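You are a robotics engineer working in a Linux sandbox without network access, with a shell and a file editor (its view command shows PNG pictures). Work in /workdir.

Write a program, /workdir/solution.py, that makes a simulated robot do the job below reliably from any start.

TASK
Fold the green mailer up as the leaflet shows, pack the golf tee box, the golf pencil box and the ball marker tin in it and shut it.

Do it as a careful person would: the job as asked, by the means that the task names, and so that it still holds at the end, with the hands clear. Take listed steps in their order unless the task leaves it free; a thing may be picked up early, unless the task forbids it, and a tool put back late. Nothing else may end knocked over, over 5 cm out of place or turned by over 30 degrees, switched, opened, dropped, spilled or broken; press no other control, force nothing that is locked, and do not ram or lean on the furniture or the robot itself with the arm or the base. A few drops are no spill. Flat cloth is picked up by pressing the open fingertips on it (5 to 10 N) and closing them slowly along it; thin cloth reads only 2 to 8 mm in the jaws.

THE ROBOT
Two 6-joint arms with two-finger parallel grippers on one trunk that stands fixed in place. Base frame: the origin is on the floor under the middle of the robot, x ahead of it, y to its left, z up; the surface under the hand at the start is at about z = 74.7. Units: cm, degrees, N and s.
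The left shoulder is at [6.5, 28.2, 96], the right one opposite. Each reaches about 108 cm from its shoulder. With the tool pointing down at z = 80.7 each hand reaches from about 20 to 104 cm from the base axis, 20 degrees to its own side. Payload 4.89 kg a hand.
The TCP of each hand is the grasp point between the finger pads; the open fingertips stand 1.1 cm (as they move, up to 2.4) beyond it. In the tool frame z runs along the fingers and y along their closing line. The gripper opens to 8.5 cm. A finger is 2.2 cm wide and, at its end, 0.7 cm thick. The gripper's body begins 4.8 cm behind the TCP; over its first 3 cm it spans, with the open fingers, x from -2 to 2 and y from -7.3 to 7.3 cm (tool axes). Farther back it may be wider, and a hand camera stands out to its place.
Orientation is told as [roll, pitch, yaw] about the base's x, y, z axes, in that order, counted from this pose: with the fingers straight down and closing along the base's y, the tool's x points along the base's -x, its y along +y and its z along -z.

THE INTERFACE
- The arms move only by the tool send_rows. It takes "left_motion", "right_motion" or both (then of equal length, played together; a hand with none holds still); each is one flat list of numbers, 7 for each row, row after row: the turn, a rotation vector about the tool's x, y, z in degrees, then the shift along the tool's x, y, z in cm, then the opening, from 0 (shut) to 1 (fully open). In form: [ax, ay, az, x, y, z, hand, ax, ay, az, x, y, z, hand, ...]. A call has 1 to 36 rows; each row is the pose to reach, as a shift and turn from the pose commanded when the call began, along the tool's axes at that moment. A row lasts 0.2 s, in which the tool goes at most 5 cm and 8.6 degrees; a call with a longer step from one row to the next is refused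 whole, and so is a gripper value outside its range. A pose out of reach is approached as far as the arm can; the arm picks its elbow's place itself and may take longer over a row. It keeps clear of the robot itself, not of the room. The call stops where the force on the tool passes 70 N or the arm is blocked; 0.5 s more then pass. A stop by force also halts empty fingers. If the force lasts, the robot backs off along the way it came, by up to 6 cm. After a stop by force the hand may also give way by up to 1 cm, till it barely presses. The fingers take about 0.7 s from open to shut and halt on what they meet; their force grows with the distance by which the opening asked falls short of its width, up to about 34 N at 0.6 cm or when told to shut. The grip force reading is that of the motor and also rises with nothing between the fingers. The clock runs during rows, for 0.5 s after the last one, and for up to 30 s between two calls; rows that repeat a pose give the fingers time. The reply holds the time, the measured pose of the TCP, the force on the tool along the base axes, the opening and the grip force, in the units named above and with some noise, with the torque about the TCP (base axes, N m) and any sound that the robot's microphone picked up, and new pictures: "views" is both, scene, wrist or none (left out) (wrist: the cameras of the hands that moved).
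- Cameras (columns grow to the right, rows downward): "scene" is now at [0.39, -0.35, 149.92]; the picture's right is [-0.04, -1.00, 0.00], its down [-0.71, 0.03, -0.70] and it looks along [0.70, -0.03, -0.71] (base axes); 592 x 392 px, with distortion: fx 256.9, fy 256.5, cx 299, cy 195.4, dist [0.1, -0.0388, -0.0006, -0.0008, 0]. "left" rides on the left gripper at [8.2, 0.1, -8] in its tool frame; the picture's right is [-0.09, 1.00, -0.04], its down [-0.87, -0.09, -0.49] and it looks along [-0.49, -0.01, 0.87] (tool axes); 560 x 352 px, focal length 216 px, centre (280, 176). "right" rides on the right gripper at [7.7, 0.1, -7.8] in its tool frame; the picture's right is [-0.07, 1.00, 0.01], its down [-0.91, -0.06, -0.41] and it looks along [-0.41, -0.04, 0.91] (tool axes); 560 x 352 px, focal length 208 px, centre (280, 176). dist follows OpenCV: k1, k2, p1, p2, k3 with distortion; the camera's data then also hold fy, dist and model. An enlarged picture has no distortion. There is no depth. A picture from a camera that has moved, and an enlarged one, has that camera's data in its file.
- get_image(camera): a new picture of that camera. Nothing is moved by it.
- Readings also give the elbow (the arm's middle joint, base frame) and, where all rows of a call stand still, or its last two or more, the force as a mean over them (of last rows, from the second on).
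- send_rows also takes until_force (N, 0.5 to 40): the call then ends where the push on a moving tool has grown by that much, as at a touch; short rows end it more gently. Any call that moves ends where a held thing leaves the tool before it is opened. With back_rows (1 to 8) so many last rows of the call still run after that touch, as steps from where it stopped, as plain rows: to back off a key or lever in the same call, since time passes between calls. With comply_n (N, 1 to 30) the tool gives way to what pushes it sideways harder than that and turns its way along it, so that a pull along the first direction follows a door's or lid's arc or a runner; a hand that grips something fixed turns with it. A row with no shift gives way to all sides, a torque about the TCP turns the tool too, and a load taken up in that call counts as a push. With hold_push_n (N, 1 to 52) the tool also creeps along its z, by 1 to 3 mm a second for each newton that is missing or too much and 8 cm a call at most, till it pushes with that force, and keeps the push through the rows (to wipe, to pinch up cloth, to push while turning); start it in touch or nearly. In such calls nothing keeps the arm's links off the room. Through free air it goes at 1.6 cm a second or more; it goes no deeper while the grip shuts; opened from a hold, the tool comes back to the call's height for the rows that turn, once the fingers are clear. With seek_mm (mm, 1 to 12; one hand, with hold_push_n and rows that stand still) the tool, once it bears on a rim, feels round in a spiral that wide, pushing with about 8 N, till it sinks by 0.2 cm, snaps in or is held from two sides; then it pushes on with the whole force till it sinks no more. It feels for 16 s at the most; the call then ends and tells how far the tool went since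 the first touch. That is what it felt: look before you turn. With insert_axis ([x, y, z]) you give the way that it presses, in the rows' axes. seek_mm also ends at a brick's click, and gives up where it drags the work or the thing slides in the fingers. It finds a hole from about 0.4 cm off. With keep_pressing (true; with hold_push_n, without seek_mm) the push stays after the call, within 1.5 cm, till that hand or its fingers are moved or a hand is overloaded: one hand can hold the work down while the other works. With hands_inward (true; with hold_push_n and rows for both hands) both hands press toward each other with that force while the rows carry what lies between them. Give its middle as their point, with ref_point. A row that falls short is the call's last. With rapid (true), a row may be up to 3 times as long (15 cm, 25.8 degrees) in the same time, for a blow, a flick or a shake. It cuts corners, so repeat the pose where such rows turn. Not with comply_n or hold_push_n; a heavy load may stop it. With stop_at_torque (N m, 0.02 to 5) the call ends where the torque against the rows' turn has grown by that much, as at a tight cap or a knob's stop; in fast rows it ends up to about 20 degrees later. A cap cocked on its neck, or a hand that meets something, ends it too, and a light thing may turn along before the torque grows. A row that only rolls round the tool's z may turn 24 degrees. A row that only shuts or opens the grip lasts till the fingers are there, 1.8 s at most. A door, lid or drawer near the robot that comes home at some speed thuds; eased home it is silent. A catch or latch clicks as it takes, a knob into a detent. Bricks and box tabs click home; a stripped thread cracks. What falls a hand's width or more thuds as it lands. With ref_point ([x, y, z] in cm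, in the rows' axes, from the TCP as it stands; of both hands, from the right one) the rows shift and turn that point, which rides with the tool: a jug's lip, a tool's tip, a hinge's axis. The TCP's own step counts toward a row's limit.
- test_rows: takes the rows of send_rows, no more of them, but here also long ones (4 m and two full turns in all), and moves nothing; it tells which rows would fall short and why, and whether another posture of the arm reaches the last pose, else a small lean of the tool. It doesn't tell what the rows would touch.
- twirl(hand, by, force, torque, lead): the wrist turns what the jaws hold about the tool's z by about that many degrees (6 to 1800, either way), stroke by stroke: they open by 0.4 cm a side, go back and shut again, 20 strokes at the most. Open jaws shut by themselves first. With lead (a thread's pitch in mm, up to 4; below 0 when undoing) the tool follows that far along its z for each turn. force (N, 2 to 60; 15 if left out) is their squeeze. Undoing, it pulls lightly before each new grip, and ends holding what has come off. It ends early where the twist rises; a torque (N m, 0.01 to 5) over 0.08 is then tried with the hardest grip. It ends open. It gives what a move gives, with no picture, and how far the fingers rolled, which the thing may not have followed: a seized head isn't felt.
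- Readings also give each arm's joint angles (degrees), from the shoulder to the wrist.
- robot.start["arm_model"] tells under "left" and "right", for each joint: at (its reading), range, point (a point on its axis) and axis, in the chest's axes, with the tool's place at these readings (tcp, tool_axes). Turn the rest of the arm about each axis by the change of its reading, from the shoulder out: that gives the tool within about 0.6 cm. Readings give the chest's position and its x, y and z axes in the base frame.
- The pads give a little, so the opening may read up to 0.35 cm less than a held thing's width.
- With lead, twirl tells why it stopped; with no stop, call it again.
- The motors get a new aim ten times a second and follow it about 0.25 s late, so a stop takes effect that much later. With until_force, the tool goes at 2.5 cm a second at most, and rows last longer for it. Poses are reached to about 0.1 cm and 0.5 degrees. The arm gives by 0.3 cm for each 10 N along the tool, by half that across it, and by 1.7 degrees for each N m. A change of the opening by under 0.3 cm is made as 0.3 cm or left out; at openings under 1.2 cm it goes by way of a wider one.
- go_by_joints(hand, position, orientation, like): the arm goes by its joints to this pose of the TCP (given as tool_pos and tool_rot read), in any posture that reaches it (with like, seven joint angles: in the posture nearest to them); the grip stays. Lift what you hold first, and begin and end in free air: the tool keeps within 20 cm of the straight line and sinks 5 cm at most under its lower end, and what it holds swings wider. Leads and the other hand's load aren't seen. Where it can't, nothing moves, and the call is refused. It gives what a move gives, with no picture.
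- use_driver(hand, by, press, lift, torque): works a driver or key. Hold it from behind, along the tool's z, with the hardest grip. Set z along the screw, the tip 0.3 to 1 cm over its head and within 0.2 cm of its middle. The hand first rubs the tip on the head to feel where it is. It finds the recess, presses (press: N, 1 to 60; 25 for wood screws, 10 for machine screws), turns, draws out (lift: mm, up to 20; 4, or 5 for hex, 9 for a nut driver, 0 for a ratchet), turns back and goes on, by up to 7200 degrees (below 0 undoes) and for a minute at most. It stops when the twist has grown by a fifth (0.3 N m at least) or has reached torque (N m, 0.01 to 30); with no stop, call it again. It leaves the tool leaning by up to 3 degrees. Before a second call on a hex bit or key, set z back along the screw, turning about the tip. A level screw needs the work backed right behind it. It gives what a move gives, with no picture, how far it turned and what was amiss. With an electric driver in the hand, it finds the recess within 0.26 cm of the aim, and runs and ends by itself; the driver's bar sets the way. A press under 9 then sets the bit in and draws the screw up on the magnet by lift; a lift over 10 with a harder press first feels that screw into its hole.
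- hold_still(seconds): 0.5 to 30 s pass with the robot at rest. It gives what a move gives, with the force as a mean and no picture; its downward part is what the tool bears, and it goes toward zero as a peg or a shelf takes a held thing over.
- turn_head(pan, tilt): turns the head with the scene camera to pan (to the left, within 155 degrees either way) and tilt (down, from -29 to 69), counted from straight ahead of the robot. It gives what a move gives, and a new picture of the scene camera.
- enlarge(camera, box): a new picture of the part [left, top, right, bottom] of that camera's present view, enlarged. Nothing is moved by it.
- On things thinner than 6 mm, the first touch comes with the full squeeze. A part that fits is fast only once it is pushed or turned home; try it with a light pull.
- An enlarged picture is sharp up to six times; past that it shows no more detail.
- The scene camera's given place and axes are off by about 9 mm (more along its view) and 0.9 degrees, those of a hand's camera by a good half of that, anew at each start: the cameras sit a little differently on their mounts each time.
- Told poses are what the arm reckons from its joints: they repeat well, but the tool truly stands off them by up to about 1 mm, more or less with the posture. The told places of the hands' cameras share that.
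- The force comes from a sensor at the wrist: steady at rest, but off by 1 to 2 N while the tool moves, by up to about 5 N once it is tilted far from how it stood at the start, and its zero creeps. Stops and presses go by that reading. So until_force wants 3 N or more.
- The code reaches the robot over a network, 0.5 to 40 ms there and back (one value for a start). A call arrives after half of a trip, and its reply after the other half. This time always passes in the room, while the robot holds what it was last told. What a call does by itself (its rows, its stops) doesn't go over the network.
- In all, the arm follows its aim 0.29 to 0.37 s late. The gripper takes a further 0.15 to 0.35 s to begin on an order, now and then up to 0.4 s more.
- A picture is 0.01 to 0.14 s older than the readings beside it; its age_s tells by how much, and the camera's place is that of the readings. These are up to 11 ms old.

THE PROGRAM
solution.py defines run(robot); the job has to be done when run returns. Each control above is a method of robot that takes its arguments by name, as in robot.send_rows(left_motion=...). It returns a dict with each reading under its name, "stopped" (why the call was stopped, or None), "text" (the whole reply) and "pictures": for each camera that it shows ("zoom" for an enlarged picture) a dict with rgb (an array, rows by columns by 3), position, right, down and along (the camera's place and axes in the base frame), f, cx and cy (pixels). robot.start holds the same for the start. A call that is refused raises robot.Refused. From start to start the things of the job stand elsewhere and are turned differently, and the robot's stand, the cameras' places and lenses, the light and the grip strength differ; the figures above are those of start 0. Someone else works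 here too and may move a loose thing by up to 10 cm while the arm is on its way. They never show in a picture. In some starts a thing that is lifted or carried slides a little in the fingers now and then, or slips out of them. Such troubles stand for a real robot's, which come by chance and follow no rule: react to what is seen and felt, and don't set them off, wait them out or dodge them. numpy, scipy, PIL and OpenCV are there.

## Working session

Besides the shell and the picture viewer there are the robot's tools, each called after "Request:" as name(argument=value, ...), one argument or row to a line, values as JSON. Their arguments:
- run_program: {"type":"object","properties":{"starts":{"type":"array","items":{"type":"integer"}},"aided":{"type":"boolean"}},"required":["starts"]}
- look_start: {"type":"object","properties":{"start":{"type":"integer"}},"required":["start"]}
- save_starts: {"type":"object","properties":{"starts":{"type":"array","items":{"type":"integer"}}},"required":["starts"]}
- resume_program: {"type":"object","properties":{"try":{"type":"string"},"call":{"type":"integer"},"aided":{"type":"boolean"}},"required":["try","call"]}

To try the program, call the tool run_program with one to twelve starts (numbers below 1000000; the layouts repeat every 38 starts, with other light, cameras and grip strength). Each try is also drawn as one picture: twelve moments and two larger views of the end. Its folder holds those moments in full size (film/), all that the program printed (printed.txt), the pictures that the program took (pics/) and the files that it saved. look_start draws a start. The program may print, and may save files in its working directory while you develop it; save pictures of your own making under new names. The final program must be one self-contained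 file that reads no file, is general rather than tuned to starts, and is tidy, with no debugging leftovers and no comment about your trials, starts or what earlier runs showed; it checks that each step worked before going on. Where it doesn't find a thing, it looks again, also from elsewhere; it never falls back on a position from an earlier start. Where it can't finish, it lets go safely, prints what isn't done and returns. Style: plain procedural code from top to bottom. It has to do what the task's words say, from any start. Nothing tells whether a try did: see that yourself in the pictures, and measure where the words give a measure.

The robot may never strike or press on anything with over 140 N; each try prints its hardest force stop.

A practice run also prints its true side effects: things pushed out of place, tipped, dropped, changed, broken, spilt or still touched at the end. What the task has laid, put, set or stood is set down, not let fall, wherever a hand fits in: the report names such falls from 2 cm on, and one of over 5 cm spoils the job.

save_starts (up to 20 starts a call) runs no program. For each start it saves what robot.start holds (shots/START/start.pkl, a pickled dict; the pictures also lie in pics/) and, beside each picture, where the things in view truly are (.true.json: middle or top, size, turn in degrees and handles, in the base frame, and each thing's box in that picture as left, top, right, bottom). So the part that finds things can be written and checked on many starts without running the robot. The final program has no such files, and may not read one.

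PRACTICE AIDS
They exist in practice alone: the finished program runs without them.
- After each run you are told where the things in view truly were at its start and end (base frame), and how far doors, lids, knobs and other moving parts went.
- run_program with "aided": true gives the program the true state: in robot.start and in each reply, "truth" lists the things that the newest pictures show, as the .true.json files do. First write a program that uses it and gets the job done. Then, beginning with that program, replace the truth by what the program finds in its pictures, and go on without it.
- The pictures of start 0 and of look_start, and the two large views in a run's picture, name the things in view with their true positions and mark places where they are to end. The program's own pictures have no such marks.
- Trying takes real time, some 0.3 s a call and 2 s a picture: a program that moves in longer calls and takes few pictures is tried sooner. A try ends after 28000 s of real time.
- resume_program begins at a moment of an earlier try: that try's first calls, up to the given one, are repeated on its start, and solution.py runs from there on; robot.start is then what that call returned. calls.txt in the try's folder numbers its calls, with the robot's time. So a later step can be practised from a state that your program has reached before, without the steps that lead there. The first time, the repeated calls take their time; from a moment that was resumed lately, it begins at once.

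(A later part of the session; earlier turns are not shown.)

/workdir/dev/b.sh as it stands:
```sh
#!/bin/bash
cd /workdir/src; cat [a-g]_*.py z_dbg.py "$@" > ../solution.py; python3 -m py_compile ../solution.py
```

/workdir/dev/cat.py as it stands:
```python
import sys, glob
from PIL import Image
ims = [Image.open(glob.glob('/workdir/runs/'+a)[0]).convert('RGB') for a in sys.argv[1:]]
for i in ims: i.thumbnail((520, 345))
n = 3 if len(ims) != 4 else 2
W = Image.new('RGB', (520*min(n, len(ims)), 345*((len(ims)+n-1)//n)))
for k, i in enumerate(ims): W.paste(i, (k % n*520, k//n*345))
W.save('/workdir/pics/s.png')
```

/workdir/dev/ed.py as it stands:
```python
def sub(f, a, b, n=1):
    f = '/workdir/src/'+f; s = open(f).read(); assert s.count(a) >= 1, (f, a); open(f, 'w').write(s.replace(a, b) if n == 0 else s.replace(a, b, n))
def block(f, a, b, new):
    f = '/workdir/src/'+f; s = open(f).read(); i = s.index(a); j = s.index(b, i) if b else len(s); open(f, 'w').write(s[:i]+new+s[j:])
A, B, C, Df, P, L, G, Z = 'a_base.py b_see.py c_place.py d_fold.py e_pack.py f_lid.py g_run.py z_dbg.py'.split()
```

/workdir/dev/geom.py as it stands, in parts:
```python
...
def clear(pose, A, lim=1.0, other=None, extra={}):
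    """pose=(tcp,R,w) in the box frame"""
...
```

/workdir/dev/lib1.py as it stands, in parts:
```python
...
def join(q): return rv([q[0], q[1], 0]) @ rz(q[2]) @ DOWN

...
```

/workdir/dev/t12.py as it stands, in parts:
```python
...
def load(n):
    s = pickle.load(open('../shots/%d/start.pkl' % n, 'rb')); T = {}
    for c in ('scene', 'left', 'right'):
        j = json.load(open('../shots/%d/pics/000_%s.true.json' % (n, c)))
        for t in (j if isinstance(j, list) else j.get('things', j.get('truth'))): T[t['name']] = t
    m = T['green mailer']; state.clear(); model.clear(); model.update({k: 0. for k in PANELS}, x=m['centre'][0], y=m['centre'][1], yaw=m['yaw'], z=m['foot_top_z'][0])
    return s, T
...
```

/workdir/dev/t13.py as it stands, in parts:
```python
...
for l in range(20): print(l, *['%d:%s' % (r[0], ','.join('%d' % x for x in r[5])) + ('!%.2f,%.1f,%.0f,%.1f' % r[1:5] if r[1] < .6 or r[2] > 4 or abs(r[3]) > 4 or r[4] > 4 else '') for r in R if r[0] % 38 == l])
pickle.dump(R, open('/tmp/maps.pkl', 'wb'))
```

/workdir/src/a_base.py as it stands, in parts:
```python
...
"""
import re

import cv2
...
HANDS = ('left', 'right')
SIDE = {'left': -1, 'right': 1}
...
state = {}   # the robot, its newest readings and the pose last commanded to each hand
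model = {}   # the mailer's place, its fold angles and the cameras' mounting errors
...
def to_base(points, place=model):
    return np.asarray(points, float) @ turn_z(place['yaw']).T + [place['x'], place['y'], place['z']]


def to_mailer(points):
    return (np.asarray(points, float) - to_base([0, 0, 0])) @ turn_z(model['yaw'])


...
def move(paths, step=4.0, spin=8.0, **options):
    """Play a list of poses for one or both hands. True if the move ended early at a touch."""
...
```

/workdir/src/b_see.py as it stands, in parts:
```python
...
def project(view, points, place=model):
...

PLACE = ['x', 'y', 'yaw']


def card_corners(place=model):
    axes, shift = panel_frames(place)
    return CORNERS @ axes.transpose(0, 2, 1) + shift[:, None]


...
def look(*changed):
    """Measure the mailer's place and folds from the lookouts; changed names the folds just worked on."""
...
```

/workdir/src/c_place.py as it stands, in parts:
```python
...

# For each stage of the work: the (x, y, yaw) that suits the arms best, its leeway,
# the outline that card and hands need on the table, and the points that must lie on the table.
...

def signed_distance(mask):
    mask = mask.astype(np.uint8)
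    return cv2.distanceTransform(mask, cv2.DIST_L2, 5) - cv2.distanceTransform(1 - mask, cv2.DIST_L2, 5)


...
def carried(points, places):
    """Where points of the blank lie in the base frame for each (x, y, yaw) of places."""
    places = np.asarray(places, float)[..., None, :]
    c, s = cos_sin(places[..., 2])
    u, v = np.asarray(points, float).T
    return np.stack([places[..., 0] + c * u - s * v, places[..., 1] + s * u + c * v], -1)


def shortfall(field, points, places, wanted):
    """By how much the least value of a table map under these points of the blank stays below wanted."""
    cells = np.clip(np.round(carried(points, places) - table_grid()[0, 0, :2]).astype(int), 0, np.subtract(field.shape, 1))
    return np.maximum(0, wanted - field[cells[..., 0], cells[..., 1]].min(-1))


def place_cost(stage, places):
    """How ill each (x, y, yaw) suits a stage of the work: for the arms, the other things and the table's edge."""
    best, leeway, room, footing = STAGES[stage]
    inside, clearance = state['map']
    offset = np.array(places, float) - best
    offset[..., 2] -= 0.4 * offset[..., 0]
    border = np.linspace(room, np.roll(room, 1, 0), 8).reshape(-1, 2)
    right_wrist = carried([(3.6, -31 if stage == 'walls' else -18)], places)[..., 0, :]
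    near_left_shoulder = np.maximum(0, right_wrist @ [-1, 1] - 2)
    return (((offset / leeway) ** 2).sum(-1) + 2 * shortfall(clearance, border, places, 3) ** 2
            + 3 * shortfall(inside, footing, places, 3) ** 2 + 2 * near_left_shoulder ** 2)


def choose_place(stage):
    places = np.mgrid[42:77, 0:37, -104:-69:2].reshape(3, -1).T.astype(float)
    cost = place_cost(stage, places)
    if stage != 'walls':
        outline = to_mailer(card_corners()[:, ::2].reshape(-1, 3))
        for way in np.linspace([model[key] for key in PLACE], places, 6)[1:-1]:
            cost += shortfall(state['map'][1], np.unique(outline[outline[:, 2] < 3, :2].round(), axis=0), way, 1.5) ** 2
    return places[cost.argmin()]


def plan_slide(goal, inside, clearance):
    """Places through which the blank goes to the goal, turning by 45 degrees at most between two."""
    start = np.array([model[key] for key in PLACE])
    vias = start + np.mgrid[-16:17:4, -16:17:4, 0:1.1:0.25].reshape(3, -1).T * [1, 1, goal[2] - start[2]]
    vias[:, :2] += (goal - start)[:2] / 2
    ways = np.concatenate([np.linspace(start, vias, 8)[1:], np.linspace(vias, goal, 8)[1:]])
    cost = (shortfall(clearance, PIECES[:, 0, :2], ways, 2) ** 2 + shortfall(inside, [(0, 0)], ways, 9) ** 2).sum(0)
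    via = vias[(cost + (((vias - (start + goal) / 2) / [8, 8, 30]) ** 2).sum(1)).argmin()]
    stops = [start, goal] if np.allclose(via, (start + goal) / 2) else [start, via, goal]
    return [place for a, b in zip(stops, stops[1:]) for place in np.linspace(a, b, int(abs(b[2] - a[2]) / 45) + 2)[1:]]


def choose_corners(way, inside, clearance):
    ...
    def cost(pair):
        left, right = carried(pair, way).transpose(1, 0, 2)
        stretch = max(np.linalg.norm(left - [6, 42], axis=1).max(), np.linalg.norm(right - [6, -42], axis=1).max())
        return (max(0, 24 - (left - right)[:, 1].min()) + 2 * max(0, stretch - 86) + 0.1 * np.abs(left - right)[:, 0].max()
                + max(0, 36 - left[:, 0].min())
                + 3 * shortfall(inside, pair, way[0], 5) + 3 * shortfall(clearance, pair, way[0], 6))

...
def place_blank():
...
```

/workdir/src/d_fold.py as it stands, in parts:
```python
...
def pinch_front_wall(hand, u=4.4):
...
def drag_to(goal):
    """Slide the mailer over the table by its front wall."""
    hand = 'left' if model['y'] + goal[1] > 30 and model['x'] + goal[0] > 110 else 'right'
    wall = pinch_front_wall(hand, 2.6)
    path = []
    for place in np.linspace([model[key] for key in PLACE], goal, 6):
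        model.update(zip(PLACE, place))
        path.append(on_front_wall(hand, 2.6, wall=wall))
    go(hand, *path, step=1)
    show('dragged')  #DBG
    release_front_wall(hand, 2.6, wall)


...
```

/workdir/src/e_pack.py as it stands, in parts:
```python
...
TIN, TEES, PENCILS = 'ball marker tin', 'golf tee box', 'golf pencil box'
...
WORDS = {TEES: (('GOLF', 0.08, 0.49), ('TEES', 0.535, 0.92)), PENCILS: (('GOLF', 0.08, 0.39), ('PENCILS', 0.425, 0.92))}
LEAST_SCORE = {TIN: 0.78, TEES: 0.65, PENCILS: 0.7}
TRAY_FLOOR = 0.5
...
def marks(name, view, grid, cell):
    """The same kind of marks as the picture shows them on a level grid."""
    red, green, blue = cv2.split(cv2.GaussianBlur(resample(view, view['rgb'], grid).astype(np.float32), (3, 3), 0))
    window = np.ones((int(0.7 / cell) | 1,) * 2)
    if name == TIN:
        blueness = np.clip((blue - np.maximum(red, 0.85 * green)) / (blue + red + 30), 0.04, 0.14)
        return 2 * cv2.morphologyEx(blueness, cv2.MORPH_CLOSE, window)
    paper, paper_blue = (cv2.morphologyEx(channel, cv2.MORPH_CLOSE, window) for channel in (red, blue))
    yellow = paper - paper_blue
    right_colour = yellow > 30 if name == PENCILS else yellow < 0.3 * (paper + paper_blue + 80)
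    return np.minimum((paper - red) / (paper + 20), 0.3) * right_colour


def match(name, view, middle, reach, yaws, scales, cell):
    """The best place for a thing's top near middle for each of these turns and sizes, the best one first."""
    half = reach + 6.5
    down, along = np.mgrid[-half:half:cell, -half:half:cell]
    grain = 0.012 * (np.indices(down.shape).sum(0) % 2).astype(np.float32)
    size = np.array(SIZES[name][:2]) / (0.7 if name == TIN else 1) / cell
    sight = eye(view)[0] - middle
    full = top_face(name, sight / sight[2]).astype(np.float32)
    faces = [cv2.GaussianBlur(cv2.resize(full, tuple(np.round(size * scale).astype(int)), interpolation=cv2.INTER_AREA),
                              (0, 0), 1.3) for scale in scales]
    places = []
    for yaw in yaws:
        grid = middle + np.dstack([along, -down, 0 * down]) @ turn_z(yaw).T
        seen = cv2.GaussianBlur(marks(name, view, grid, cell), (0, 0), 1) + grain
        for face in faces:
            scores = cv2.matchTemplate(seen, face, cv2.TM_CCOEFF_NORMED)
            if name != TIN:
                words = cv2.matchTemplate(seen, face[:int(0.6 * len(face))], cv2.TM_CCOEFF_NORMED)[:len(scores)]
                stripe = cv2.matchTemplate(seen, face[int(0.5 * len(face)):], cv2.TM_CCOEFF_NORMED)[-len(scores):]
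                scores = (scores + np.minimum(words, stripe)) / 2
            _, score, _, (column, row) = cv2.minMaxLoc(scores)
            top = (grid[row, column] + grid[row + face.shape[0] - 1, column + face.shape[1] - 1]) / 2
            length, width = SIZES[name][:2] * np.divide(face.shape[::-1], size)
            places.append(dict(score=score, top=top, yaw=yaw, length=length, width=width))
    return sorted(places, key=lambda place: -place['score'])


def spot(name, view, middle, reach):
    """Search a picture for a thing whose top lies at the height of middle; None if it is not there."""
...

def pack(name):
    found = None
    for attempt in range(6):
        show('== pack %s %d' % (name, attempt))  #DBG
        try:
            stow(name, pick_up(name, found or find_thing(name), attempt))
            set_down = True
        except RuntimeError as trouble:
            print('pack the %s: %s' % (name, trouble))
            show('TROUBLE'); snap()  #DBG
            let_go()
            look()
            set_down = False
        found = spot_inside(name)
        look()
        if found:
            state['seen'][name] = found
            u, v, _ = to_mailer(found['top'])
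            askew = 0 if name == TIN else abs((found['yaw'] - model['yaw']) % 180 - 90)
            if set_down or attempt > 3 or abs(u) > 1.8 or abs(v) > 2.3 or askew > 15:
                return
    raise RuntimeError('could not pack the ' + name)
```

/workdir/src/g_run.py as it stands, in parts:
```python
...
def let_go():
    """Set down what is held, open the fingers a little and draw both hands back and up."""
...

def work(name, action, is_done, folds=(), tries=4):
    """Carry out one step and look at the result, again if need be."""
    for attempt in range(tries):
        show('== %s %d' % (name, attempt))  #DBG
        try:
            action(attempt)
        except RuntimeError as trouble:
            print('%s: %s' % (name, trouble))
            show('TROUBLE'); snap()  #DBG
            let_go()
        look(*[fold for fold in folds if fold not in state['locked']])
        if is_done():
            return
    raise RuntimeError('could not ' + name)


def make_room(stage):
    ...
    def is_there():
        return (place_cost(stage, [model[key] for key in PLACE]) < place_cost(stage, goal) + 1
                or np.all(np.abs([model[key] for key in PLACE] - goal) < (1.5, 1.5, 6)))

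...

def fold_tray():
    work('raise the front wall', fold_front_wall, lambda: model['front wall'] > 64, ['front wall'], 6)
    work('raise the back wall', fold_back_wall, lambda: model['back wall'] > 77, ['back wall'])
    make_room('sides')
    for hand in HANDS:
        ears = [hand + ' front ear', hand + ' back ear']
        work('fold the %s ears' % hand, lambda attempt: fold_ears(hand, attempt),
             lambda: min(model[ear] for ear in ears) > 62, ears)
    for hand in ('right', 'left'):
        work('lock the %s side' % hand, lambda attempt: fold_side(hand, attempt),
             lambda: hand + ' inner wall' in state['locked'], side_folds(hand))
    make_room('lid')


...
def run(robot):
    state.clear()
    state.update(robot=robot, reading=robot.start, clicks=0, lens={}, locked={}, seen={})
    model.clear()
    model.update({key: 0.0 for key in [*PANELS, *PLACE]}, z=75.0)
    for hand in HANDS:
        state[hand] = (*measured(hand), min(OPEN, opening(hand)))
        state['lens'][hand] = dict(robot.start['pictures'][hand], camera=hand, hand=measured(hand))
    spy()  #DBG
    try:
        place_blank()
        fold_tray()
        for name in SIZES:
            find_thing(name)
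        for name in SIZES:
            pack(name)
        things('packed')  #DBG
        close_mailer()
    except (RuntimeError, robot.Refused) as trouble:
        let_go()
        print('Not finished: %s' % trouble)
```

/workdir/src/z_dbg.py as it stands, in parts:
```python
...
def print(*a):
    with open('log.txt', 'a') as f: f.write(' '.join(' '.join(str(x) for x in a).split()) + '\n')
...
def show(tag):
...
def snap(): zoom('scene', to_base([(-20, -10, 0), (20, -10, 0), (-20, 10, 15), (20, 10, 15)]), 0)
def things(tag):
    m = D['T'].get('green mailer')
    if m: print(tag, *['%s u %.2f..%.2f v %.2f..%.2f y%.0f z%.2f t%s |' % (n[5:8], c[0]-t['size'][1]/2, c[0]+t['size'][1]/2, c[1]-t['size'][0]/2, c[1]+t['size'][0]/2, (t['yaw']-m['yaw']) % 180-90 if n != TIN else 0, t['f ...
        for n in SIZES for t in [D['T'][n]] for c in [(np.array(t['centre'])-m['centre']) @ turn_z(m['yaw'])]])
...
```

```bash
cd /workdir/dev; python3 - <<'EOF'
exec(open('ed.py').read())
block(C, '# For each stage', 'def signed_distance', '''# For each stage of the work: the (x, y, yaw) that suits the arms best and its leeway, the outline that card and
# hands need on the table, the points that must lie on the table, and the outermost places of each wrist.
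STAGES = {
    'walls': dict(
        best=(62, 19, -90), leeway=(8, 4, 5),
        room=[(14, -13), (24, -5), (26, 0), (24, 5), (14, 7), (14, 21), (7, 31), (-7, 31), (-24, 25), (-24, -5), (-14, -13)],
        footing=[(-9, -6), (9, -6), (1, -14), (4, -14)],
        left=[(-25, 22), (-42, 12)], right=[(3, -10), (10, -1), (33, 0)]),
    'sides': dict(
        best=(60, 17, -88), leeway=(6, 6, 5),
        room=[(25, -11), (25, 11), (18, 15), (-30, 13), (-36, -2), (-25, -11)],
        footing=[(-12, -7), (12, -7)],
        left=[(-42, 9), (-42, -9)], right=[(4, -1), (29, 14), (42, -9)]),
    'lid': dict(
        best=(60, 12, -90), leeway=(6, 5, 5),
        room=[(15, -11), (19, 15), (-28, 12), (-28, -9)],
        footing=[(-9, -7), (9, -7)],
        left=[(-42, 9), (1, 12), (1, -22)], right=[(-8, -4), (42, 9)])}


''')
block(C, 'def place_cost', 'def choose_place', '''def from_shoulder(hand, points, places):
    return np.linalg.norm(carried(points, places) - [6, -42 * SIDE[hand]], axis=-1)


def overreach(stage, places):
    """By how much a wrist would be too far from its shoulder, too near to it or too near to the other arm."""
    radii = np.concatenate([from_shoulder(hand, STAGES[stage][hand], places) for hand in HANDS], -1)
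    crossing = carried([(3.6, -31 if stage == 'walls' else -18)], places)[..., 0, :] @ [-1, 1]
    return np.maximum(0, np.max([radii.max(-1) - 89, 30.5 - radii.min(-1), crossing - 1], axis=0))


def place_cost(stage, places):
    """How ill each (x, y, yaw) suits a stage of the work: for the arms, the other things and the table's edge."""
    needs = STAGES[stage]
    inside, clearance = state['map']
    offset = np.array(places, float) - needs['best']
    offset[..., 2] -= 0.4 * offset[..., 0]
    border = np.linspace(needs['room'], np.roll(needs['room'], 1, 0), 8).reshape(-1, 2)
    return (((offset / needs['leeway']) ** 2).sum(-1) + 12 * overreach(stage, places) ** 2
            + 2 * shortfall(clearance, border, places, 3) ** 2 + 3 * shortfall(inside, needs['footing'], places, 3) ** 2)


''')
sub(C, '''max(np.linalg.norm(left - [6, 42], axis=1).max(), np.linalg.norm(right - [6, -42], axis=1).max())''', '''max(from_shoulder(hand, [corner], way).max() for hand, corner in zip(HANDS, pair))''')
for f in (C, Df, G):
    for a in ('np.array([model[key] for key in PLACE])', '[model[key] for key in PLACE]'):
        try: sub(f, a, 'here()', 0)
        except AssertionError: pass
sub(B, '''PLACE = ['x', 'y', 'yaw']

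''', '''PLACE = ['x', 'y', 'yaw']


def here():
    return np.array([model[key] for key in PLACE])

''')
block(Df, "    hand = 'left' if model['y']", "        model.update(zip(PLACE, place))", '''    way = np.linspace(here(), goal, 6)
    hand = 'right' if from_shoulder('right', [(4, -6)], way).max() < 89 else 'left'
    wall = pinch_front_wall(hand, 2.6)
    path = []
    for place in way:
''')
block(G, 'def work(', 'def fold_tray', '''def try_step(name, action, *arguments):
    try:
        action(*arguments)
    except RuntimeError as trouble:
        print('%s: %s' % (name, trouble))
        show('TROUBLE'); snap()  #DBG
        let_go()


def make_room(stage):
    """Move the mailer to where the next steps suit the arms and clear the other things."""
    state['stage'] = stage
    goal = choose_place(stage)
    for _ in range(3):
        if place_cost(stage, here()) < place_cost(stage, goal) + 1 or np.all(np.abs(here() - goal) < (1.5, 1.5, 6)):
            return
        show('== move the mailer %d' % _)  #DBG
        try_step('move the mailer', drag_to, goal)
        look()


def keep_in_reach():
    """Fetch the mailer back if it has got to where the arms cannot work on it."""
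    if overreach(state['stage'], here()) > 2.5:
        if model['front wall'] < 45:
            place_blank()
        else:
            make_room(state['stage'])


def work(name, action, is_done, folds, tries=4):
    """Carry out one step and look at the result, again if need be."""
    for attempt in range(tries):
        keep_in_reach()
        show('== %s %d' % (name, attempt))  #DBG
        try_step(name, action, attempt)
        look(*[fold for fold in folds if fold not in state['locked']])
        if is_done():
            return
    raise RuntimeError('could not ' + name)


''')
sub(G, "clicks=0, lens", "clicks=0, stage='walls', lens")
sub(G, '''            pack(name)
''', '''            keep_in_reach()
            pack(name)
''')
EOF
./b.sh; time python3 t13.py; cat t9.py; python3 - <<'EOF'
import glob, re
R = []
for f in glob.glob('/workdir/runs/04[4-9]*/log.txt'):
    for l in open(f):
        m = re.match(r'(scene|right) #(\d+) (\d\.\d+) at \[\s*(\S+)\s+(\S+)\s*\] \d+ LW (\S+),(\S+) err \[\s*(\S+)\s+(\S+)', l)
        if m and m[6] == m[7]: R.append((float(m[3]), m[1], f[14:-8], m[2], m[4], m[5], m[8], m[9]))
print(len(R)); [print(r) for r in sorted(R)[:24]]
EOF
```

```text
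[[ 0.48  0.13 -2.51 -2.  ]
 [ 0.67  0.49 -1.18 -1.  ]
 [ 0.81  1.54 -0.01  2.2 ]
 [ 0.92  2.63  1.43  4.2 ]
 [ 0.94  3.17  1.85  9.79]]
0 0:68,20,-88 114:68,19,-88 152:68,19,-88 190:68,19,-88
1 1:46,17,-94!0.88,1.6,-1,6.4 77:46,17,-94 115:47,18,-94 153:44,17,-90 191:47,18,-94!0.85,2.3,-0,4.2
2 2:63,21,-92 78:62,23,-92 116:64,22,-90 154:64,23,-92 192:61,22,-92
3 3:68,25,-92 79:68,21,-98 117:71,27,-92 155:68,23,-96 193:69,23,-94
4 4:69,21,-76 80:72,24,-86 118:73,24,-86 156:70,24,-86 194:73,26,-86
5 5:53,27,-86!0.90,2.2,-1,4.2 81:50,29,-80 119:52,26,-86 157:49,27,-82 195:47,28,-78
6 6:67,19,-88 82:64,19,-90 120:64,19,-90 158:64,19,-90 196:68,19,-88
7 7:73,17,-70 83:73,17,-70 121:76,21,-82 159:75,23,-82 197:75,23,-78
8 8:66,19,-88!0.58,2.0,0,4.0 84:70,19,-86 122:67,19,-88!0.48,1.2,-3,1.4 160:66,19,-88!0.75,2.5,-1,5.0 198:67,19,-88
9 9:42,23,-78 85:42,23,-78 123:42,21,-78 161:42,22,-78 199:42,26,-74
10 10:44,0,-104 48:49,33,-74 86:46,20,-90!0.84,1.8,0,4.2 124:50,33,-76 162:48,34,-70 200:47,33,-70
11 11:65,19,-88 87:66,19,-88 125:67,19,-88 163:64,14,-88 201:64,19,-88
12 12:70,22,-88 88:69,23,-88 126:74,21,-86 164:70,12,-94 202:69,23,-88
13 13:48,20,-92 89:51,20,-94 127:49,21,-92 165:51,21,-94 203:51,20,-94!0.79,0.8,-0,9.8
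14 14:51,19,-94 90:51,19,-94 128:55,20,-94 166:53,19,-94 204:53,19,-94
15 15:69,19,-86 91:69,19,-88 129:70,19,-86 167:70,18,-86 205:71,20,-86
16 16:65,26,-88 92:67,23,-88 130:64,22,-90!0.69,3.0,-1,4.2 168:64,24,-90 206:66,25,-88
17 17:73,21,-84 93:73,22,-84 131:73,22,-84 169:71,20,-88 207:73,21,-84
18 18:55,20,-94 94:53,20,-94 132:55,20,-94 170:47,20,-90 208:55,20,-94
19 19:48,22,-88 95:51,21,-96 133:48,23,-88!0.71,2.3,-0,7.2 171:48,20,-92 209:48,21,-90
import pickle, glob, sys
src = ''.join(open('../src/%s.py' % f).read() for f in ('a_base', 'b_see', 'e_pack'))
files = []
for f in sorted(glob.glob('../runs/03[24]*/it*.pkl')):
    vs, m, (name, t, fo), T, tints = pickle.load(open(f, 'rb'))
    if name == 'ball marker tin' and t and vs[0]['camera'] == 'right' and fo['score'] > .8: files.append(f)
for k in (1, .7, .5, .3):
    exec(src.replace('140 * SIZES[TIN][2]', '%f * 140 * SIZES[TIN][2]' % k)); told = lambda *a: None
    R = []
    for f in files:
        vs, m, (name, t, fo), T, tints = pickle.load(open(f, 'rb')); model.update(m)
        g = spot(name, vs[0], fo['top'], 3); e = to_mailer([*t['centre'][:2], 0])-to_mailer(g['top'])
        R.append([vs[0]['position'][2]-g['top'][2], g['score'], e[0], e[1], t['size'][0]-g['width'], abs(to_mailer(g['top'])[0])])
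    R = np.array(R); np.set_printoptions(precision=2, suppress=True)
    for nm, s in (('near', (R[:, 0] < 14) & (R[:, 5] > 9)), ('far', (R[:, 0] > 14) & (R[:, 5] > 9)), ('in', R[:, 5] < 9)): print(k, nm, s.sum(), R[s].mean(0)[:5], R[s].std(0)[2:5], R[s, 1].min())
119
(0.0, 'right', '049_start82', '213', '40.41', '33.38', '-3.15', '-35.65')
(0.0, 'right', '049_start82', '225', '-9.69', '6.27', '46.96', '-8.53')
(0.0, 'right', '049_start82', '225', '4.46', '4.36', '32.8', '-6.62')
(0.0, 'right', '049_start82', '228', '-11.15', '4.38', '48.41', '-6.64')
(0.0, 'right', '049_start82', '228', '-12.32', '-12.06', '49.59', '9.79')
(0.0, 'right', '049_start82', '242', '59.79', '44.68', '-22.54', '-46.96')
(0.26, 'right', '049_start82', '209', '61.13', '47.36', '-23.87', '-49.64')
(0.59, 'scene', '049_start82', '199', '39.01', '3.19', '-1.76', '-5.46')
(0.6, 'scene', '049_start82', '239', '39.02', '3.18', '-1.76', '-5.46')
(0.61, 'right', '049_start198', '245', '39.07', '16.72', '0.11', '0.14')
(0.62, 'scene', '049_start82', '210', '33.39', '46.44', '3.87', '-48.72')
(0.62, 'scene', '049_start82', '214', '33.39', '46.44', '3.87', '-48.72')
(0.65, 'scene', '049_start82', '195', '26.32', '-5.87', '10.93', '3.6')
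(0.65, 'scene', '049_start82', '205', '26.34', '-5.84', '10.92', '3.57')
(0.66, 'scene', '049_start82', '197', '26.32', '-5.81', '10.93', '3.54')
(0.66, 'scene', '049_start82', '235', '26.32', '-5.88', '10.93', '3.6')
(0.66, 'scene', '049_start82', '237', '26.32', '-5.82', '10.93', '3.54')
(0.68, 'scene', '049_start82', '234', '39.07', '42.52', '-1.81', '-44.81')
(0.68, 'scene', '049_start82', '236', '-8.97', '-20.69', '46.22', '18.4')
(0.69, 'scene', '049_start82', '196', '-8.89', '-20.76', '46.15', '18.49')
(0.69, 'scene', '049_start82', '198', '38.91', '2.57', '-1.66', '-4.84')
(0.72, 'scene', '049_start82', '238', '39.76', '43.39', '-2.5', '-45.68')
(0.78, 'right', '049_start197', '209', '38.74', '-3.93', '0.13', '0.01')
(0.8, 'scene', '049_start82', '206', '48.05', '30.8', '-10.8', '-33.07')
real	0m14.392s
user	0m24.498s
sys	0m2.200s
```

```bash
cd /workdir/dev; python3 cat.py 049_start197/it209.jpg 049_start198/it245.jpg 049_start82/it199.jpg 049_start82/it206.jpg; python3 - <<'EOF'
from t12 import *
R = pickle.load(open('/tmp/maps.pkl', 'rb')); ims = []
model.update(z=75)
for r in R:
    if r[0] in (7, 159, 10, 48, 162, 81, 4, 164):
        im = cv2.resize(r[6], None, fx=3, fy=3); q = carried(STAGES['walls']['room'], r[5])
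        cv2.polylines(im, [(np.c_[99.5-q[:, 1], 139.5-q[:, 0]]*3).astype('i4')], True, (255, 0, 0), 1); im = im[50:370, 60:400].copy(); cv2.putText(im, str(r[0]), (5, 20), 0, .7, (255, 255, 255), 2); ims.append(im)
cv2.imwrite('../pics/m.png', np.vstack([np.hstack(ims[:4]), np.hstack(ims[4:])])[..., ::-1])
EOF
```

```text
(no output)
```

View /workdir/pics/s.png

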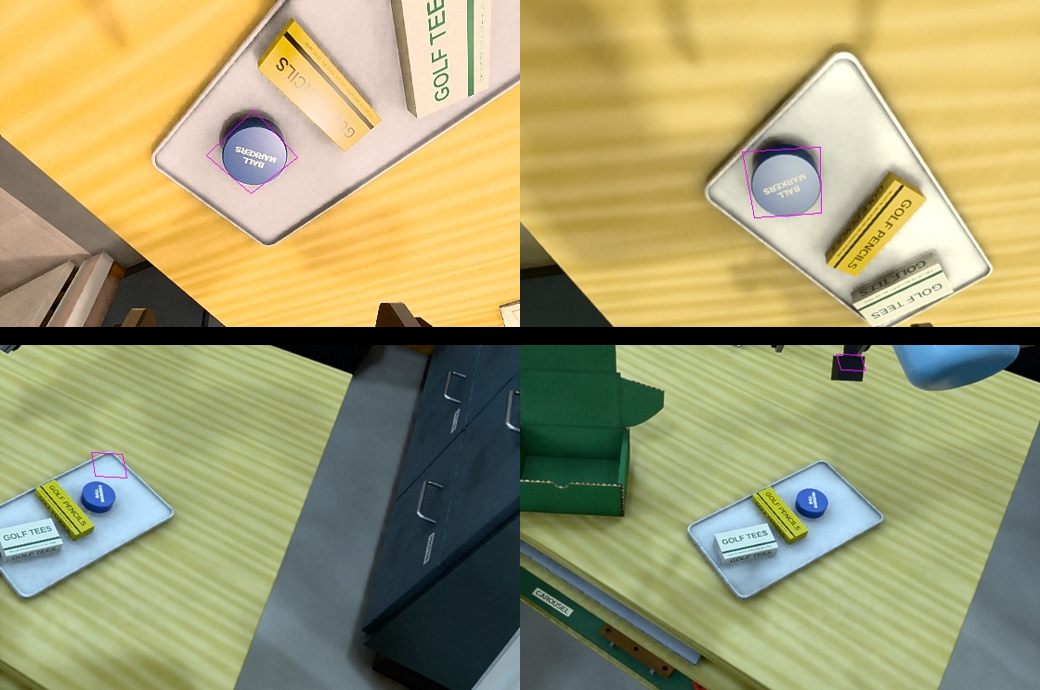

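View /workdir/pics/m.png

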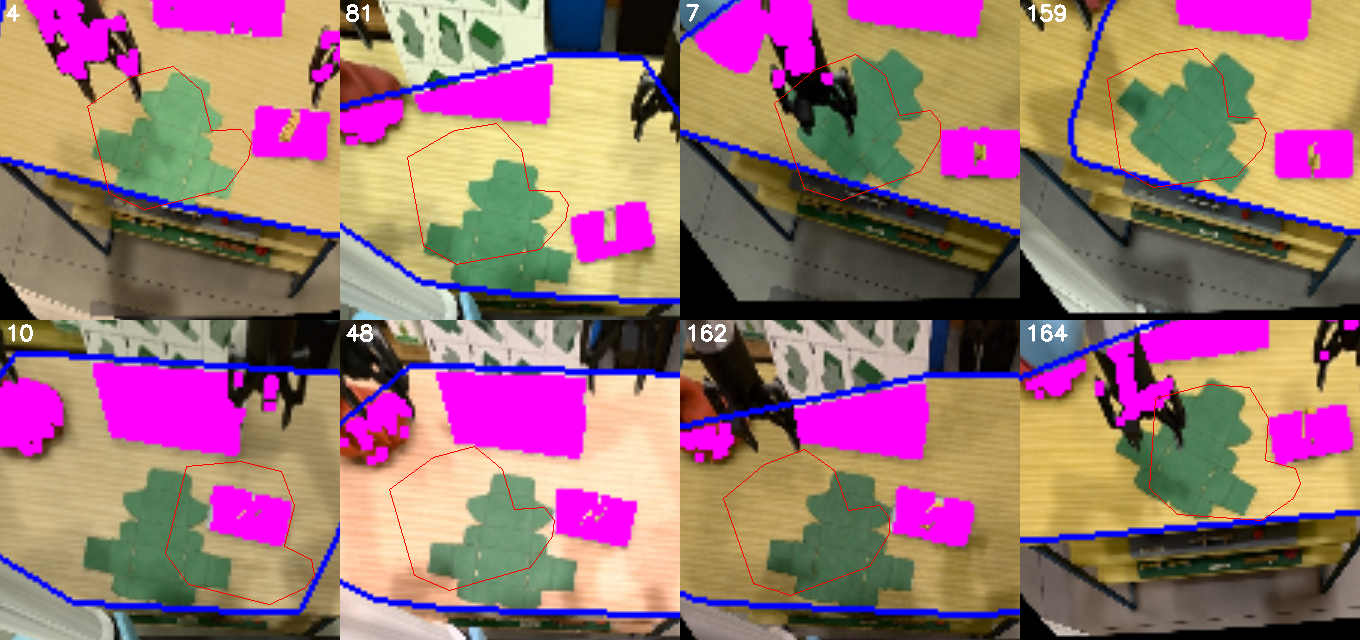

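```bash
cd /workdir/dev; cat > t14.py <<'EOF'
import pickle, glob, sys
from multiprocessing import Pool
exec(''.join(open('../src/%s.py' % f).read() for f in ('a_base', 'b_see', 'e_pack')))
cv2.setNumThreads(1); np.set_printoptions(precision=2, suppress=True, linewidth=200)
def one(f):
    global told
    vs, m, (name, t, fo), T, tints = pickle.load(open(f, 'rb'))
    if name != TIN or not t: return
    model.clear(); model.update(m); v = vs[0]; got = []; told = lambda n, c, g, v: got.append(g)
    true = np.array([*t['centre'][:2], fo['top'][2]]); px = project(v, true); vis = np.all(px > 25) and np.all(px < np.array(v['rgb'].shape[1::-1])-25)
    ins = abs(to_mailer(fo['top'])[0]) < 13
    spot(name, v, to_base([0, 0, fo['top'][2]-model['z']]) if ins else true if vis else fo['top'], 6 if ins else 20); g = got[0]; e = to_mailer(true)-to_mailer(g['top'])
    return f[8:], v['camera'], vis, [v['position'][2]-g['top'][2], g['score'], e[0], e[1], t['size'][0]-g['width'], abs(to_mailer(g['top'])[0]), fo['score']]
with Pool(2) as p: A = [r for r in p.map(one, sorted(glob.glob('../runs/03[2-9]*/it*.pkl')+glob.glob('../runs/0[4-9]*/it*.pkl'))) if r]
R = np.array([a[3] for a in A]); ok = np.hypot(R[:, 2], R[:, 3]) < 2; sc = np.array([a[1] == 'scene' for a in A]); vis = np.array([a[2] for a in A])
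for nm, s in (('near', (R[:, 0] < 16) & (R[:, 5] > 9)), ('far', (R[:, 0] > 16) & (R[:, 5] > 9) & ~sc), ('in', R[:, 5] < 9), ('scene', sc)):
    s = s & ok; print(nm, s.sum(), R[s].mean(0)[:5], R[s].std(0)[2:5], np.abs(R[s, 2:5]).max(0), np.sort(R[s, 1])[:4])
print('wrong', [(A[i][0], bool(vis[i]), round(float(R[i, 1]), 2)) for i in np.argsort(-R[:, 1]) if not ok[i]][:10])
EOF
python3 t14.py; python3 - <<'EOF'
exec(open('ed.py').read())
sub(C, '''    border = np.linspace(needs['room'], np.roll(needs['room'], 1, 0), 8).reshape(-1, 2)
''', '''    border = np.linspace(needs['room'], np.roll(needs['room'], 1, 0), 8).reshape(-1, 2)
    room = np.r_[border, 0.55 * border[::3]]
''')
sub(C, 'shortfall(clearance, border, places, 3)', 'shortfall(clearance, room, places, 3)')
sub(P, '''        blueness = np.clip((blue - np.maximum(red, 0.85 * green)) / (blue + red + 30), 0.04, 0.14)
        return 2 * cv2.morphologyEx(blueness, cv2.MORPH_CLOSE, window)
''', '''        blueness = cv2.morphologyEx((blue - np.maximum(red, 0.85 * green)) / (blue + red + 30), cv2.MORPH_CLOSE, window)
        return [3 * np.clip(blueness - limit, 0, 0.06) for limit in (-0.01, 0.06, 0.13, 0.22)]
''')
sub(P, "return np.minimum((paper - red) / (paper + 20), 0.3) * right_colour", "return [np.minimum((paper - red) / (paper + 20), 0.3) * right_colour]")
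sub(P, "as the picture shows them on a level grid.", "as the picture shows them on a level grid; for the tin at several limits of blue.")
sub(P, '''        seen = cv2.GaussianBlur(marks(name, view, grid, cell), (0, 0), 1) + grain
        for face in faces:
''', '''        images = [cv2.GaussianBlur(image, (0, 0), 1) + grain for image in marks(name, view, grid, cell)]
        for seen, face in itertools.product(images, faces):
''')
sub(A, 'import re\n', 'import itertools\nimport re\n')
EOF
python3 t14.py
```

```text
near 54 [10.31  0.97  0.12  0.09  0.04] [0.1  0.13 0.1 ] [0.36 0.28 0.2 ] [0.94 0.96 0.96 0.96]
far 53 [20.76  0.95  0.12  0.07  0.  ] [0.09 0.09 0.08] [0.29 0.28 0.2 ] [0.61 0.78 0.81 0.81]
in 54 [18.63  0.98  0.09 -0.05 -0.04] [0.11 0.13 0.08] [0.33 0.63 0.2 ] [0.94 0.95 0.97 0.98]
scene 101 [71.99  0.97  0.4   0.24 -0.21] [0.13 0.16 0.13] [0.63 0.52 0.59] [0.93 0.94 0.94 0.95]
wrong [('049_start82/it234.pkl', False, 0.76), ('035_start5/it194.pkl', True, 0.73), ('049_start82/it238.pkl', False, 0.72), ('049_start82/it199.pkl', True, 0.72), ('049_start82/it239.pkl', True, 0.71), ('049_start82/it198.pkl', False, 0.69), ('049_start82/it237.pkl', True, 0.66), ('049_start82/it197.pkl', True, 0.66), ('049_start82/it235.pkl', True, 0.65), ('049_start82/it206.pkl', True, 0.65)]
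near 54 [10.31  0.97  0.12  0.09  0.01] [0.1  0.12 0.11] [0.36 0.28 0.2 ] [0.95 0.96 0.96 0.97]
far 54 [20.75  0.98  0.11  0.05 -0.03] [0.09 0.1  0.13] [0.29 0.35 0.79] [0.82 0.96 0.97 0.97]
in 54 [18.63  0.98  0.08 -0.05 -0.05] [0.1  0.13 0.11] [0.33 0.63 0.4 ] [0.95 0.97 0.98 0.98]
scene 109 [71.97  0.97  0.41  0.24 -0.27] [0.13 0.15 0.13] [0.63 0.52 0.59] [0.95 0.95 0.95 0.95]
wrong [('049_start82/it238.pkl', False, 0.76), ('049_start82/it234.pkl', False, 0.75), ('049_start82/it209.pkl', False, 0.7), ('049_start82/it198.pkl', False, 0.69), ('049_start82/it213.pkl', False, 0.64), ('049_start82/it242.pkl', False, 0.64), ('049_start82/it210.pkl', False, 0.64), ('049_start82/it214.pkl', False, 0.61), ('032_start7/it187.pkl', False, 0.52), ('049_start82/it236.pkl', True, 0.39)]
```

```bash
cd /workdir/dev; python3 - <<'EOF'
exec(open('ed.py').read())
sub(P, 'TIN: 0.78', 'TIN: 0.85')
EOF
./b.sh; python3 t13.py | grep -E '^(10|7|5|9) '
```

```text
5 5:53,27,-86!0.90,2.2,-1,4.2 81:50,29,-80 119:52,26,-86 157:49,27,-82 195:47,28,-78
7 7:73,17,-70 83:73,17,-70 121:76,21,-82 159:75,23,-82 197:75,23,-78
9 9:42,23,-78 85:42,23,-78 123:42,21,-78 161:42,22,-78 199:42,26,-74
10 10:50,36,-72 48:49,33,-74 86:46,20,-90!0.84,1.8,0,4.2 124:50,33,-76 162:48,34,-70 200:47,33,-70
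```

Request:
run_program(
  starts=[83,195,200,82,162,10,81,159,194,199],
  aided=true,
)

```text
start 83: the program ran to its end; ended at 846 s after 370 calls; force stops 0; side effects: none; picture: runs/053_start83/film.png
truly, at the start (base frame, cm): green mailer middle [77.6, 24.3, 75.6], turned -129.0 degrees; golf tee box middle [72.1, -11.7, 76.8], turned 165.0 degrees; green mailer inside top [77.9, 24.1, 75.7], turned -129.0 degrees; golf pencil box middle [69.7, -18.7, 76.7], turned -174.0 degrees; ball marker tin middle [69.8, -25.0, 76.7], turned -151.0 degrees; green mailer right front ear middle [63.6, 21.4, 75.6], turned to -0.0 degrees (shut 90.0, open 0.0); green mailer front wall middle [70.4, 30.1, 75.6], turned to 0.0 degrees (shut 90.0, open 0.0); green mailer right outer wall middle [69.8, 14.5, 75.6], turned to -0.0 degrees (shut 90.0, open 0.0); green mailer right wall top middle [67.3, 11.4, 75.6], turned to 0.0 degrees (shut 90.0, open 0.0); gift tray middle [71.4, -19.1, 76.0], turned -178.0 degrees; green mailer right inner wall middle [64.9, 8.4, 75.6], turned to 0.0 degrees (shut 90.0, open 0.0); green mailer left front ear middle [77.3, 38.7, 75.6], turned to -0.0 degrees (shut 90.0, open 0.0); green mailer right back ear middle [77.9, 10.0, 75.6], turned to 0.0 degrees (shut 90.0, open 0.0); green mailer back wall middle [84.9, 18.5, 75.6], turned to -0.0 degrees (shut 90.0, open 0.0); green mailer left outer wall middle [85.4, 34.1, 75.6], turned to -0.0 degrees (shut 90.0, open 0.0); green mailer left wall top middle [87.9, 37.2, 75.6], turned to 0.0 degrees (shut 90.0, open 0.0)
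truly, at the end (base frame, cm): green mailer middle [71.4, 13.9, 75.6], turned -86.0 degrees; golf tee box middle [71.6, 18.9, 76.6], turned -177.0 degrees; green mailer inside top [71.8, 13.9, 75.7], turned -86.0 degrees; green mailer right wall top middle [72.0, 5.4, 82.9], turned to 86.9 degrees (shut 90.0, open 0.0); green mailer left wall top middle [70.7, 22.4, 82.9], turned to 91.8 degrees (shut 90.0, open 0.0); green mailer right lid wing middle [72.1, 6.3, 80.0], turned to 90.0 degrees (shut 90.0, open 0.0); green mailer right outer wall middle [72.0, 5.1, 79.3], turned to 89.6 degrees (shut 90.0, open 0.0); green mailer left lid wing middle [71.0, 21.6, 80.0], turned to 90.2 degrees (shut 90.0, open 0.0); green mailer left outer wall middle [70.7, 22.7, 79.3], turned to 89.6 degrees (shut 90.0, open 0.0); green mailer right inner wall middle [72.0, 5.8, 79.3], turned to 92.5 degrees (shut 90.0, open 0.0); green mailer right back ear middle [75.1, 5.7, 79.1], turned to 89.5 degrees (shut 90.0, open 0.0); green mailer right front ear middle [68.9, 5.2, 79.1], turned to 89.5 degrees (shut 90.0, open 0.0); green mailer left inner wall middle [70.7, 22.0, 79.3], turned to 87.6 degrees (shut 90.0, open 0.0); green mailer left front ear middle [67.5, 22.2, 79.1], turned to 89.5 degrees (shut 90.0, open 0.0); green mailer left back ear middle [73.7, 22.6, 79.1], turned to 89.5 degrees (shut 90.0, open 0.0); gift tray middle [71.4, -19.1, 76.0], turned -178.0 degrees
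truly, parts that move: green mailer right front ear turns from 90 (shut) to 0 (open) degrees: -0 at the start, -8.9 to 149.1 on the way, 89.5 at the end; green mailer front wall turns from 90 (shut) to 0 (open) degrees: 0 at the start, 0 to 139.4 on the way, 89.3 at the end; green mailer right outer wall turns from 90 (shut) to 0 (open) degrees: -0 at the start, -0 to 90.3 on the way, 89.6 at the end; green mailer right wall top turns from 90 (shut) to 0 (open) degrees: 0 at the start, 0 to 97.8 on the way, 86.9 at the end; green mailer right inner wall turns from 90 (shut) to 0 (open) degrees: 0 at the start, 0 to 109.6 on the way, 92.5 at the end; green mailer left front ear turns from 90 (shut) to 0 (open) degrees: -0 at the start, -8.9 to 150.8 on the way, 89.5 at the end; green mailer right back ear turns from 90 (shut) to 0 (open) degrees: 0 at the start, -41.6 to 145 on the way, 89.5 at the end; green mailer back wall turns from 90 (shut) to 0 (open) degrees: -0 at the start, -0 to 151.4 on the way, 91 at the end

start 195: the program ran to its end; ended at 866 s after 379 calls; force stops 0; side effects: none; picture: runs/053_start195/film.png
truly, at the start (base frame, cm): green mailer middle [37.5, 24.6, 75.3], turned -101.0 degrees; golf tee box middle [42.1, -5.9, 76.5], turned -168.0 degrees; green mailer inside top [37.9, 24.5, 75.4], turned -101.0 degrees; golf pencil box middle [46.1, -12.0, 76.3], turned -3.0 degrees; ball marker tin middle [47.6, -19.4, 76.3], turned -160.0 degrees; gift tray middle [45.0, -12.9, 75.6], turned -166.0 degrees; mailer leaflet middle [91.4, 28.8, 88.4], turned -94.0 degrees; green mailer left lid wing middle [57.6, 31.2, 75.3], turned to 0.0 degrees (shut 90.0, open 0.0); green mailer left back ear middle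 [48.7, 33.6, 75.3], turned to 0.0 degrees (shut 90.0, open 0.0); green mailer tuck flap middle [64.2, 19.3, 75.3], turned to -0.0 degrees (shut 90.0, open 0.0); green mailer right lid wing middle [53.5, 10.8, 75.3], turned to 0.0 degrees (shut 90.0, open 0.0); green mailer lid middle [55.6, 21.0, 75.3], turned to -0.0 degrees (shut 90.0, open 0.0); green mailer left inner wall middle [41.6, 44.6, 75.3], turned to 0.0 degrees (shut 90.0, open 0.0); green mailer left wall top middle [40.8, 40.8, 75.3], turned to 0.0 degrees (shut 90.0, open 0.0); red gym shorts middle [84.0, 69.1, 78.3], its own corners (two of the hem, then the upper outer ends) [[79.7, 70.1, 75.2], [80.3, 57.7, 75.3], [90.9, 57.2, 75.7], [93.8, 70.0, 75.3]], the middle of its top edge [86.6, 61.6, 75.2], 18% lying open; green mailer back wall middle [46.7, 22.8, 75.3], turned to -0.0 degrees (shut 90.0, open 0.0)
truly, at the end (base frame, cm): green mailer middle [64.2, 12.9, 75.3], turned -87.0 degrees; green mailer right wall top middle [64.6, 4.4, 82.5], turned to 93.0 degrees (shut 90.0, open 0.0); green mailer left wall top middle [63.8, 21.4, 82.6], turned to 90.0 degrees (shut 90.0, open 0.0); green mailer right lid wing middle [64.7, 5.2, 79.6], turned to 90.2 degrees (shut 90.0, open 0.0); green mailer right outer wall middle [64.6, 4.0, 78.9], turned to 89.6 degrees (shut 90.0, open 0.0); green mailer left lid wing middle [64.0, 20.6, 79.6], turned to 90.0 degrees (shut 90.0, open 0.0); green mailer left outer wall middle [63.8, 21.7, 78.9], turned to 89.6 degrees (shut 90.0, open 0.0); green mailer right inner wall middle [64.6, 4.7, 78.9], turned to 86.4 degrees (shut 90.0, open 0.0); green mailer right front ear middle [61.4, 4.2, 78.8], turned to 89.5 degrees (shut 90.0, open 0.0); green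 mailer left inner wall middle [63.8, 21.0, 79.0], turned to 89.4 degrees (shut 90.0, open 0.0); green mailer left front ear middle [60.6, 21.2, 78.8], turned to 89.5 degrees (shut 90.0, open 0.0); green mailer left back ear middle [66.8, 21.5, 78.7], turned to 89.5 degrees (shut 90.0, open 0.0); green mailer lid middle [64.2, 12.9, 82.3], turned to 91.4 degrees (shut 90.0, open 0.0); green mailer back wall middle [69.8, 13.1, 78.9], turned to 91.0 degrees (shut 90.0, open 0.0); green mailer front wall middle [58.5, 12.6, 78.9], turned to 89.3 degrees (shut 90.0, open 0.0); green mailer tuck flap middle [58.8, 12.6, 78.8], turned to 88.3 degrees (shut 90.0, open 0.0)
truly, parts that move: green mailer left lid wing turns from 90 (shut) to 0 (open) degrees: 0 at the start, 0 to 153 on the way, 90 at the end; green mailer left back ear turns from 90 (shut) to 0 (open) degrees: 0 at the start, -39 to 146.2 on the way, 89.5 at the end; green mailer tuck flap turns from 90 (shut) to 0 (open) degrees: -0 at the start, -9.2 to 122.1 on the way, 88.3 at the end; green mailer right lid wing turns from 90 (shut) to 0 (open) degrees: 0 at the start, 0 to 151.9 on the way, 90.2 at the end; green mailer lid turns from 90 (shut) to 0 (open) degrees: -0 at the start, -5 to 91.4 on the way, 91.4 at the end; green mailer left inner wall turns from 90 (shut) to 0 (open) degrees: 0 at the start, 0 to 109.5 on the way, 89.4 at the end; green mailer left wall top turns from 90 (shut) to 0 (open) degrees: 0 at the start, 0 to 98.4 on the way, 90 at the end; green mailer back wall turns from 90 (shut) to 0 (open) degrees: -0 at the start, -0 to 150.8 on the way, 91 at the end

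start 200: the program ran to its end; ended at 834 s after 364 calls; force stops 0; side effects: none; picture: runs/053_start200/film.png
truly, at the start (base frame, cm): green mailer middle [41.3, 24.4, 75.2], turned -98.0 degrees; golf tee box middle [56.5, -13.4, 76.3], turned -178.0 degrees; green mailer inside top [41.7, 24.3, 75.3], turned -98.0 degrees; golf pencil box middle [56.9, -5.6, 76.2], turned -41.0 degrees; ball marker tin middle [56.8, 2.9, 76.2], turned 1.0 degrees; gift tray middle [56.9, -5.6, 75.5], turned -13.0 degrees; green mailer left lid wing middle [61.0, 32.1, 75.2], turned to 0.0 degrees (shut 90.0, open 0.0); green mailer left back ear middle [52.0, 34.0, 75.2], turned to 0.0 degrees (shut 90.0, open 0.0); green mailer left wall top middle [43.7, 40.7, 75.2], turned to 0.0 degrees (shut 90.0, open 0.0); green mailer left inner wall middle [44.2, 44.6, 75.2], turned to 0.0 degrees (shut 90.0, open 0.0); green mailer right lid wing middle [58.0, 11.4, 75.2], turned to 0.0 degrees (shut 90.0, open 0.0); green mailer left outer wall middle [43.1, 36.8, 75.2], turned to -0.0 degrees (shut 90.0, open 0.0); green mailer lid middle [59.6, 21.8, 75.2], turned to -0.0 degrees (shut 90.0, open 0.0); green mailer right back ear middle [48.8, 12.2, 75.2], turned to 0.0 degrees (shut 90.0, open 0.0); green mailer back wall middle [50.5, 23.1, 75.2], turned to -0.0 degrees (shut 90.0, open 0.0); green mailer right inner wall middle [38.4, 4.2, 75.2], turned to 0.0 degrees (shut 90.0, open 0.0)
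truly, at the end (base frame, cm): green mailer middle [54.3, 26.8, 75.2], turned -89.0 degrees; green mailer right wall top middle [54.4, 18.3, 82.5], turned to 86.6 degrees (shut 90.0, open 0.0); green mailer left wall top middle [54.2, 35.3, 82.5], turned to 91.7 degrees (shut 90.0, open 0.0); green mailer right lid wing middle [54.6, 19.1, 79.5], turned to 89.2 degrees (shut 90.0, open 0.0); green mailer right outer wall middle [54.4, 18.0, 78.9], turned to 89.6 degrees (shut 90.0, open 0.0); green mailer left lid wing middle [54.4, 34.5, 79.5], turned to 89.4 degrees (shut 90.0, open 0.0); green mailer left outer wall middle [54.2, 35.7, 78.9], turned to 89.6 degrees (shut 90.0, open 0.0); green mailer right inner wall middle [54.4, 18.7, 78.9], turned to 92.8 degrees (shut 90.0, open 0.0); green mailer left inner wall middle [54.2, 34.9, 78.9], turned to 87.7 degrees (shut 90.0, open 0.0); green mailer right front ear middle [51.2, 18.2, 78.7], turned to 89.5 degrees (shut 90.0, open 0.0); green mailer right back ear middle [57.5, 18.3, 78.6], turned to 89.5 degrees (shut 90.0, open 0.0); green mailer left front ear middle [51.0, 35.3, 78.7], turned to 89.5 degrees (shut 90.0, open 0.0); green mailer left back ear middle [57.2, 35.4, 78.6], turned to 89.5 degrees (shut 90.0, open 0.0); gift tray middle [56.9, -5.6, 75.5], turned -13.0 degrees; green mailer lid middle [54.3, 26.8, 82.2], turned to 91.4 degrees (shut 90.0, open 0.0); green mailer back wall middle [59.9, 26.9, 78.8], turned to 91.0 degrees (shut 90.0, open 0.0)
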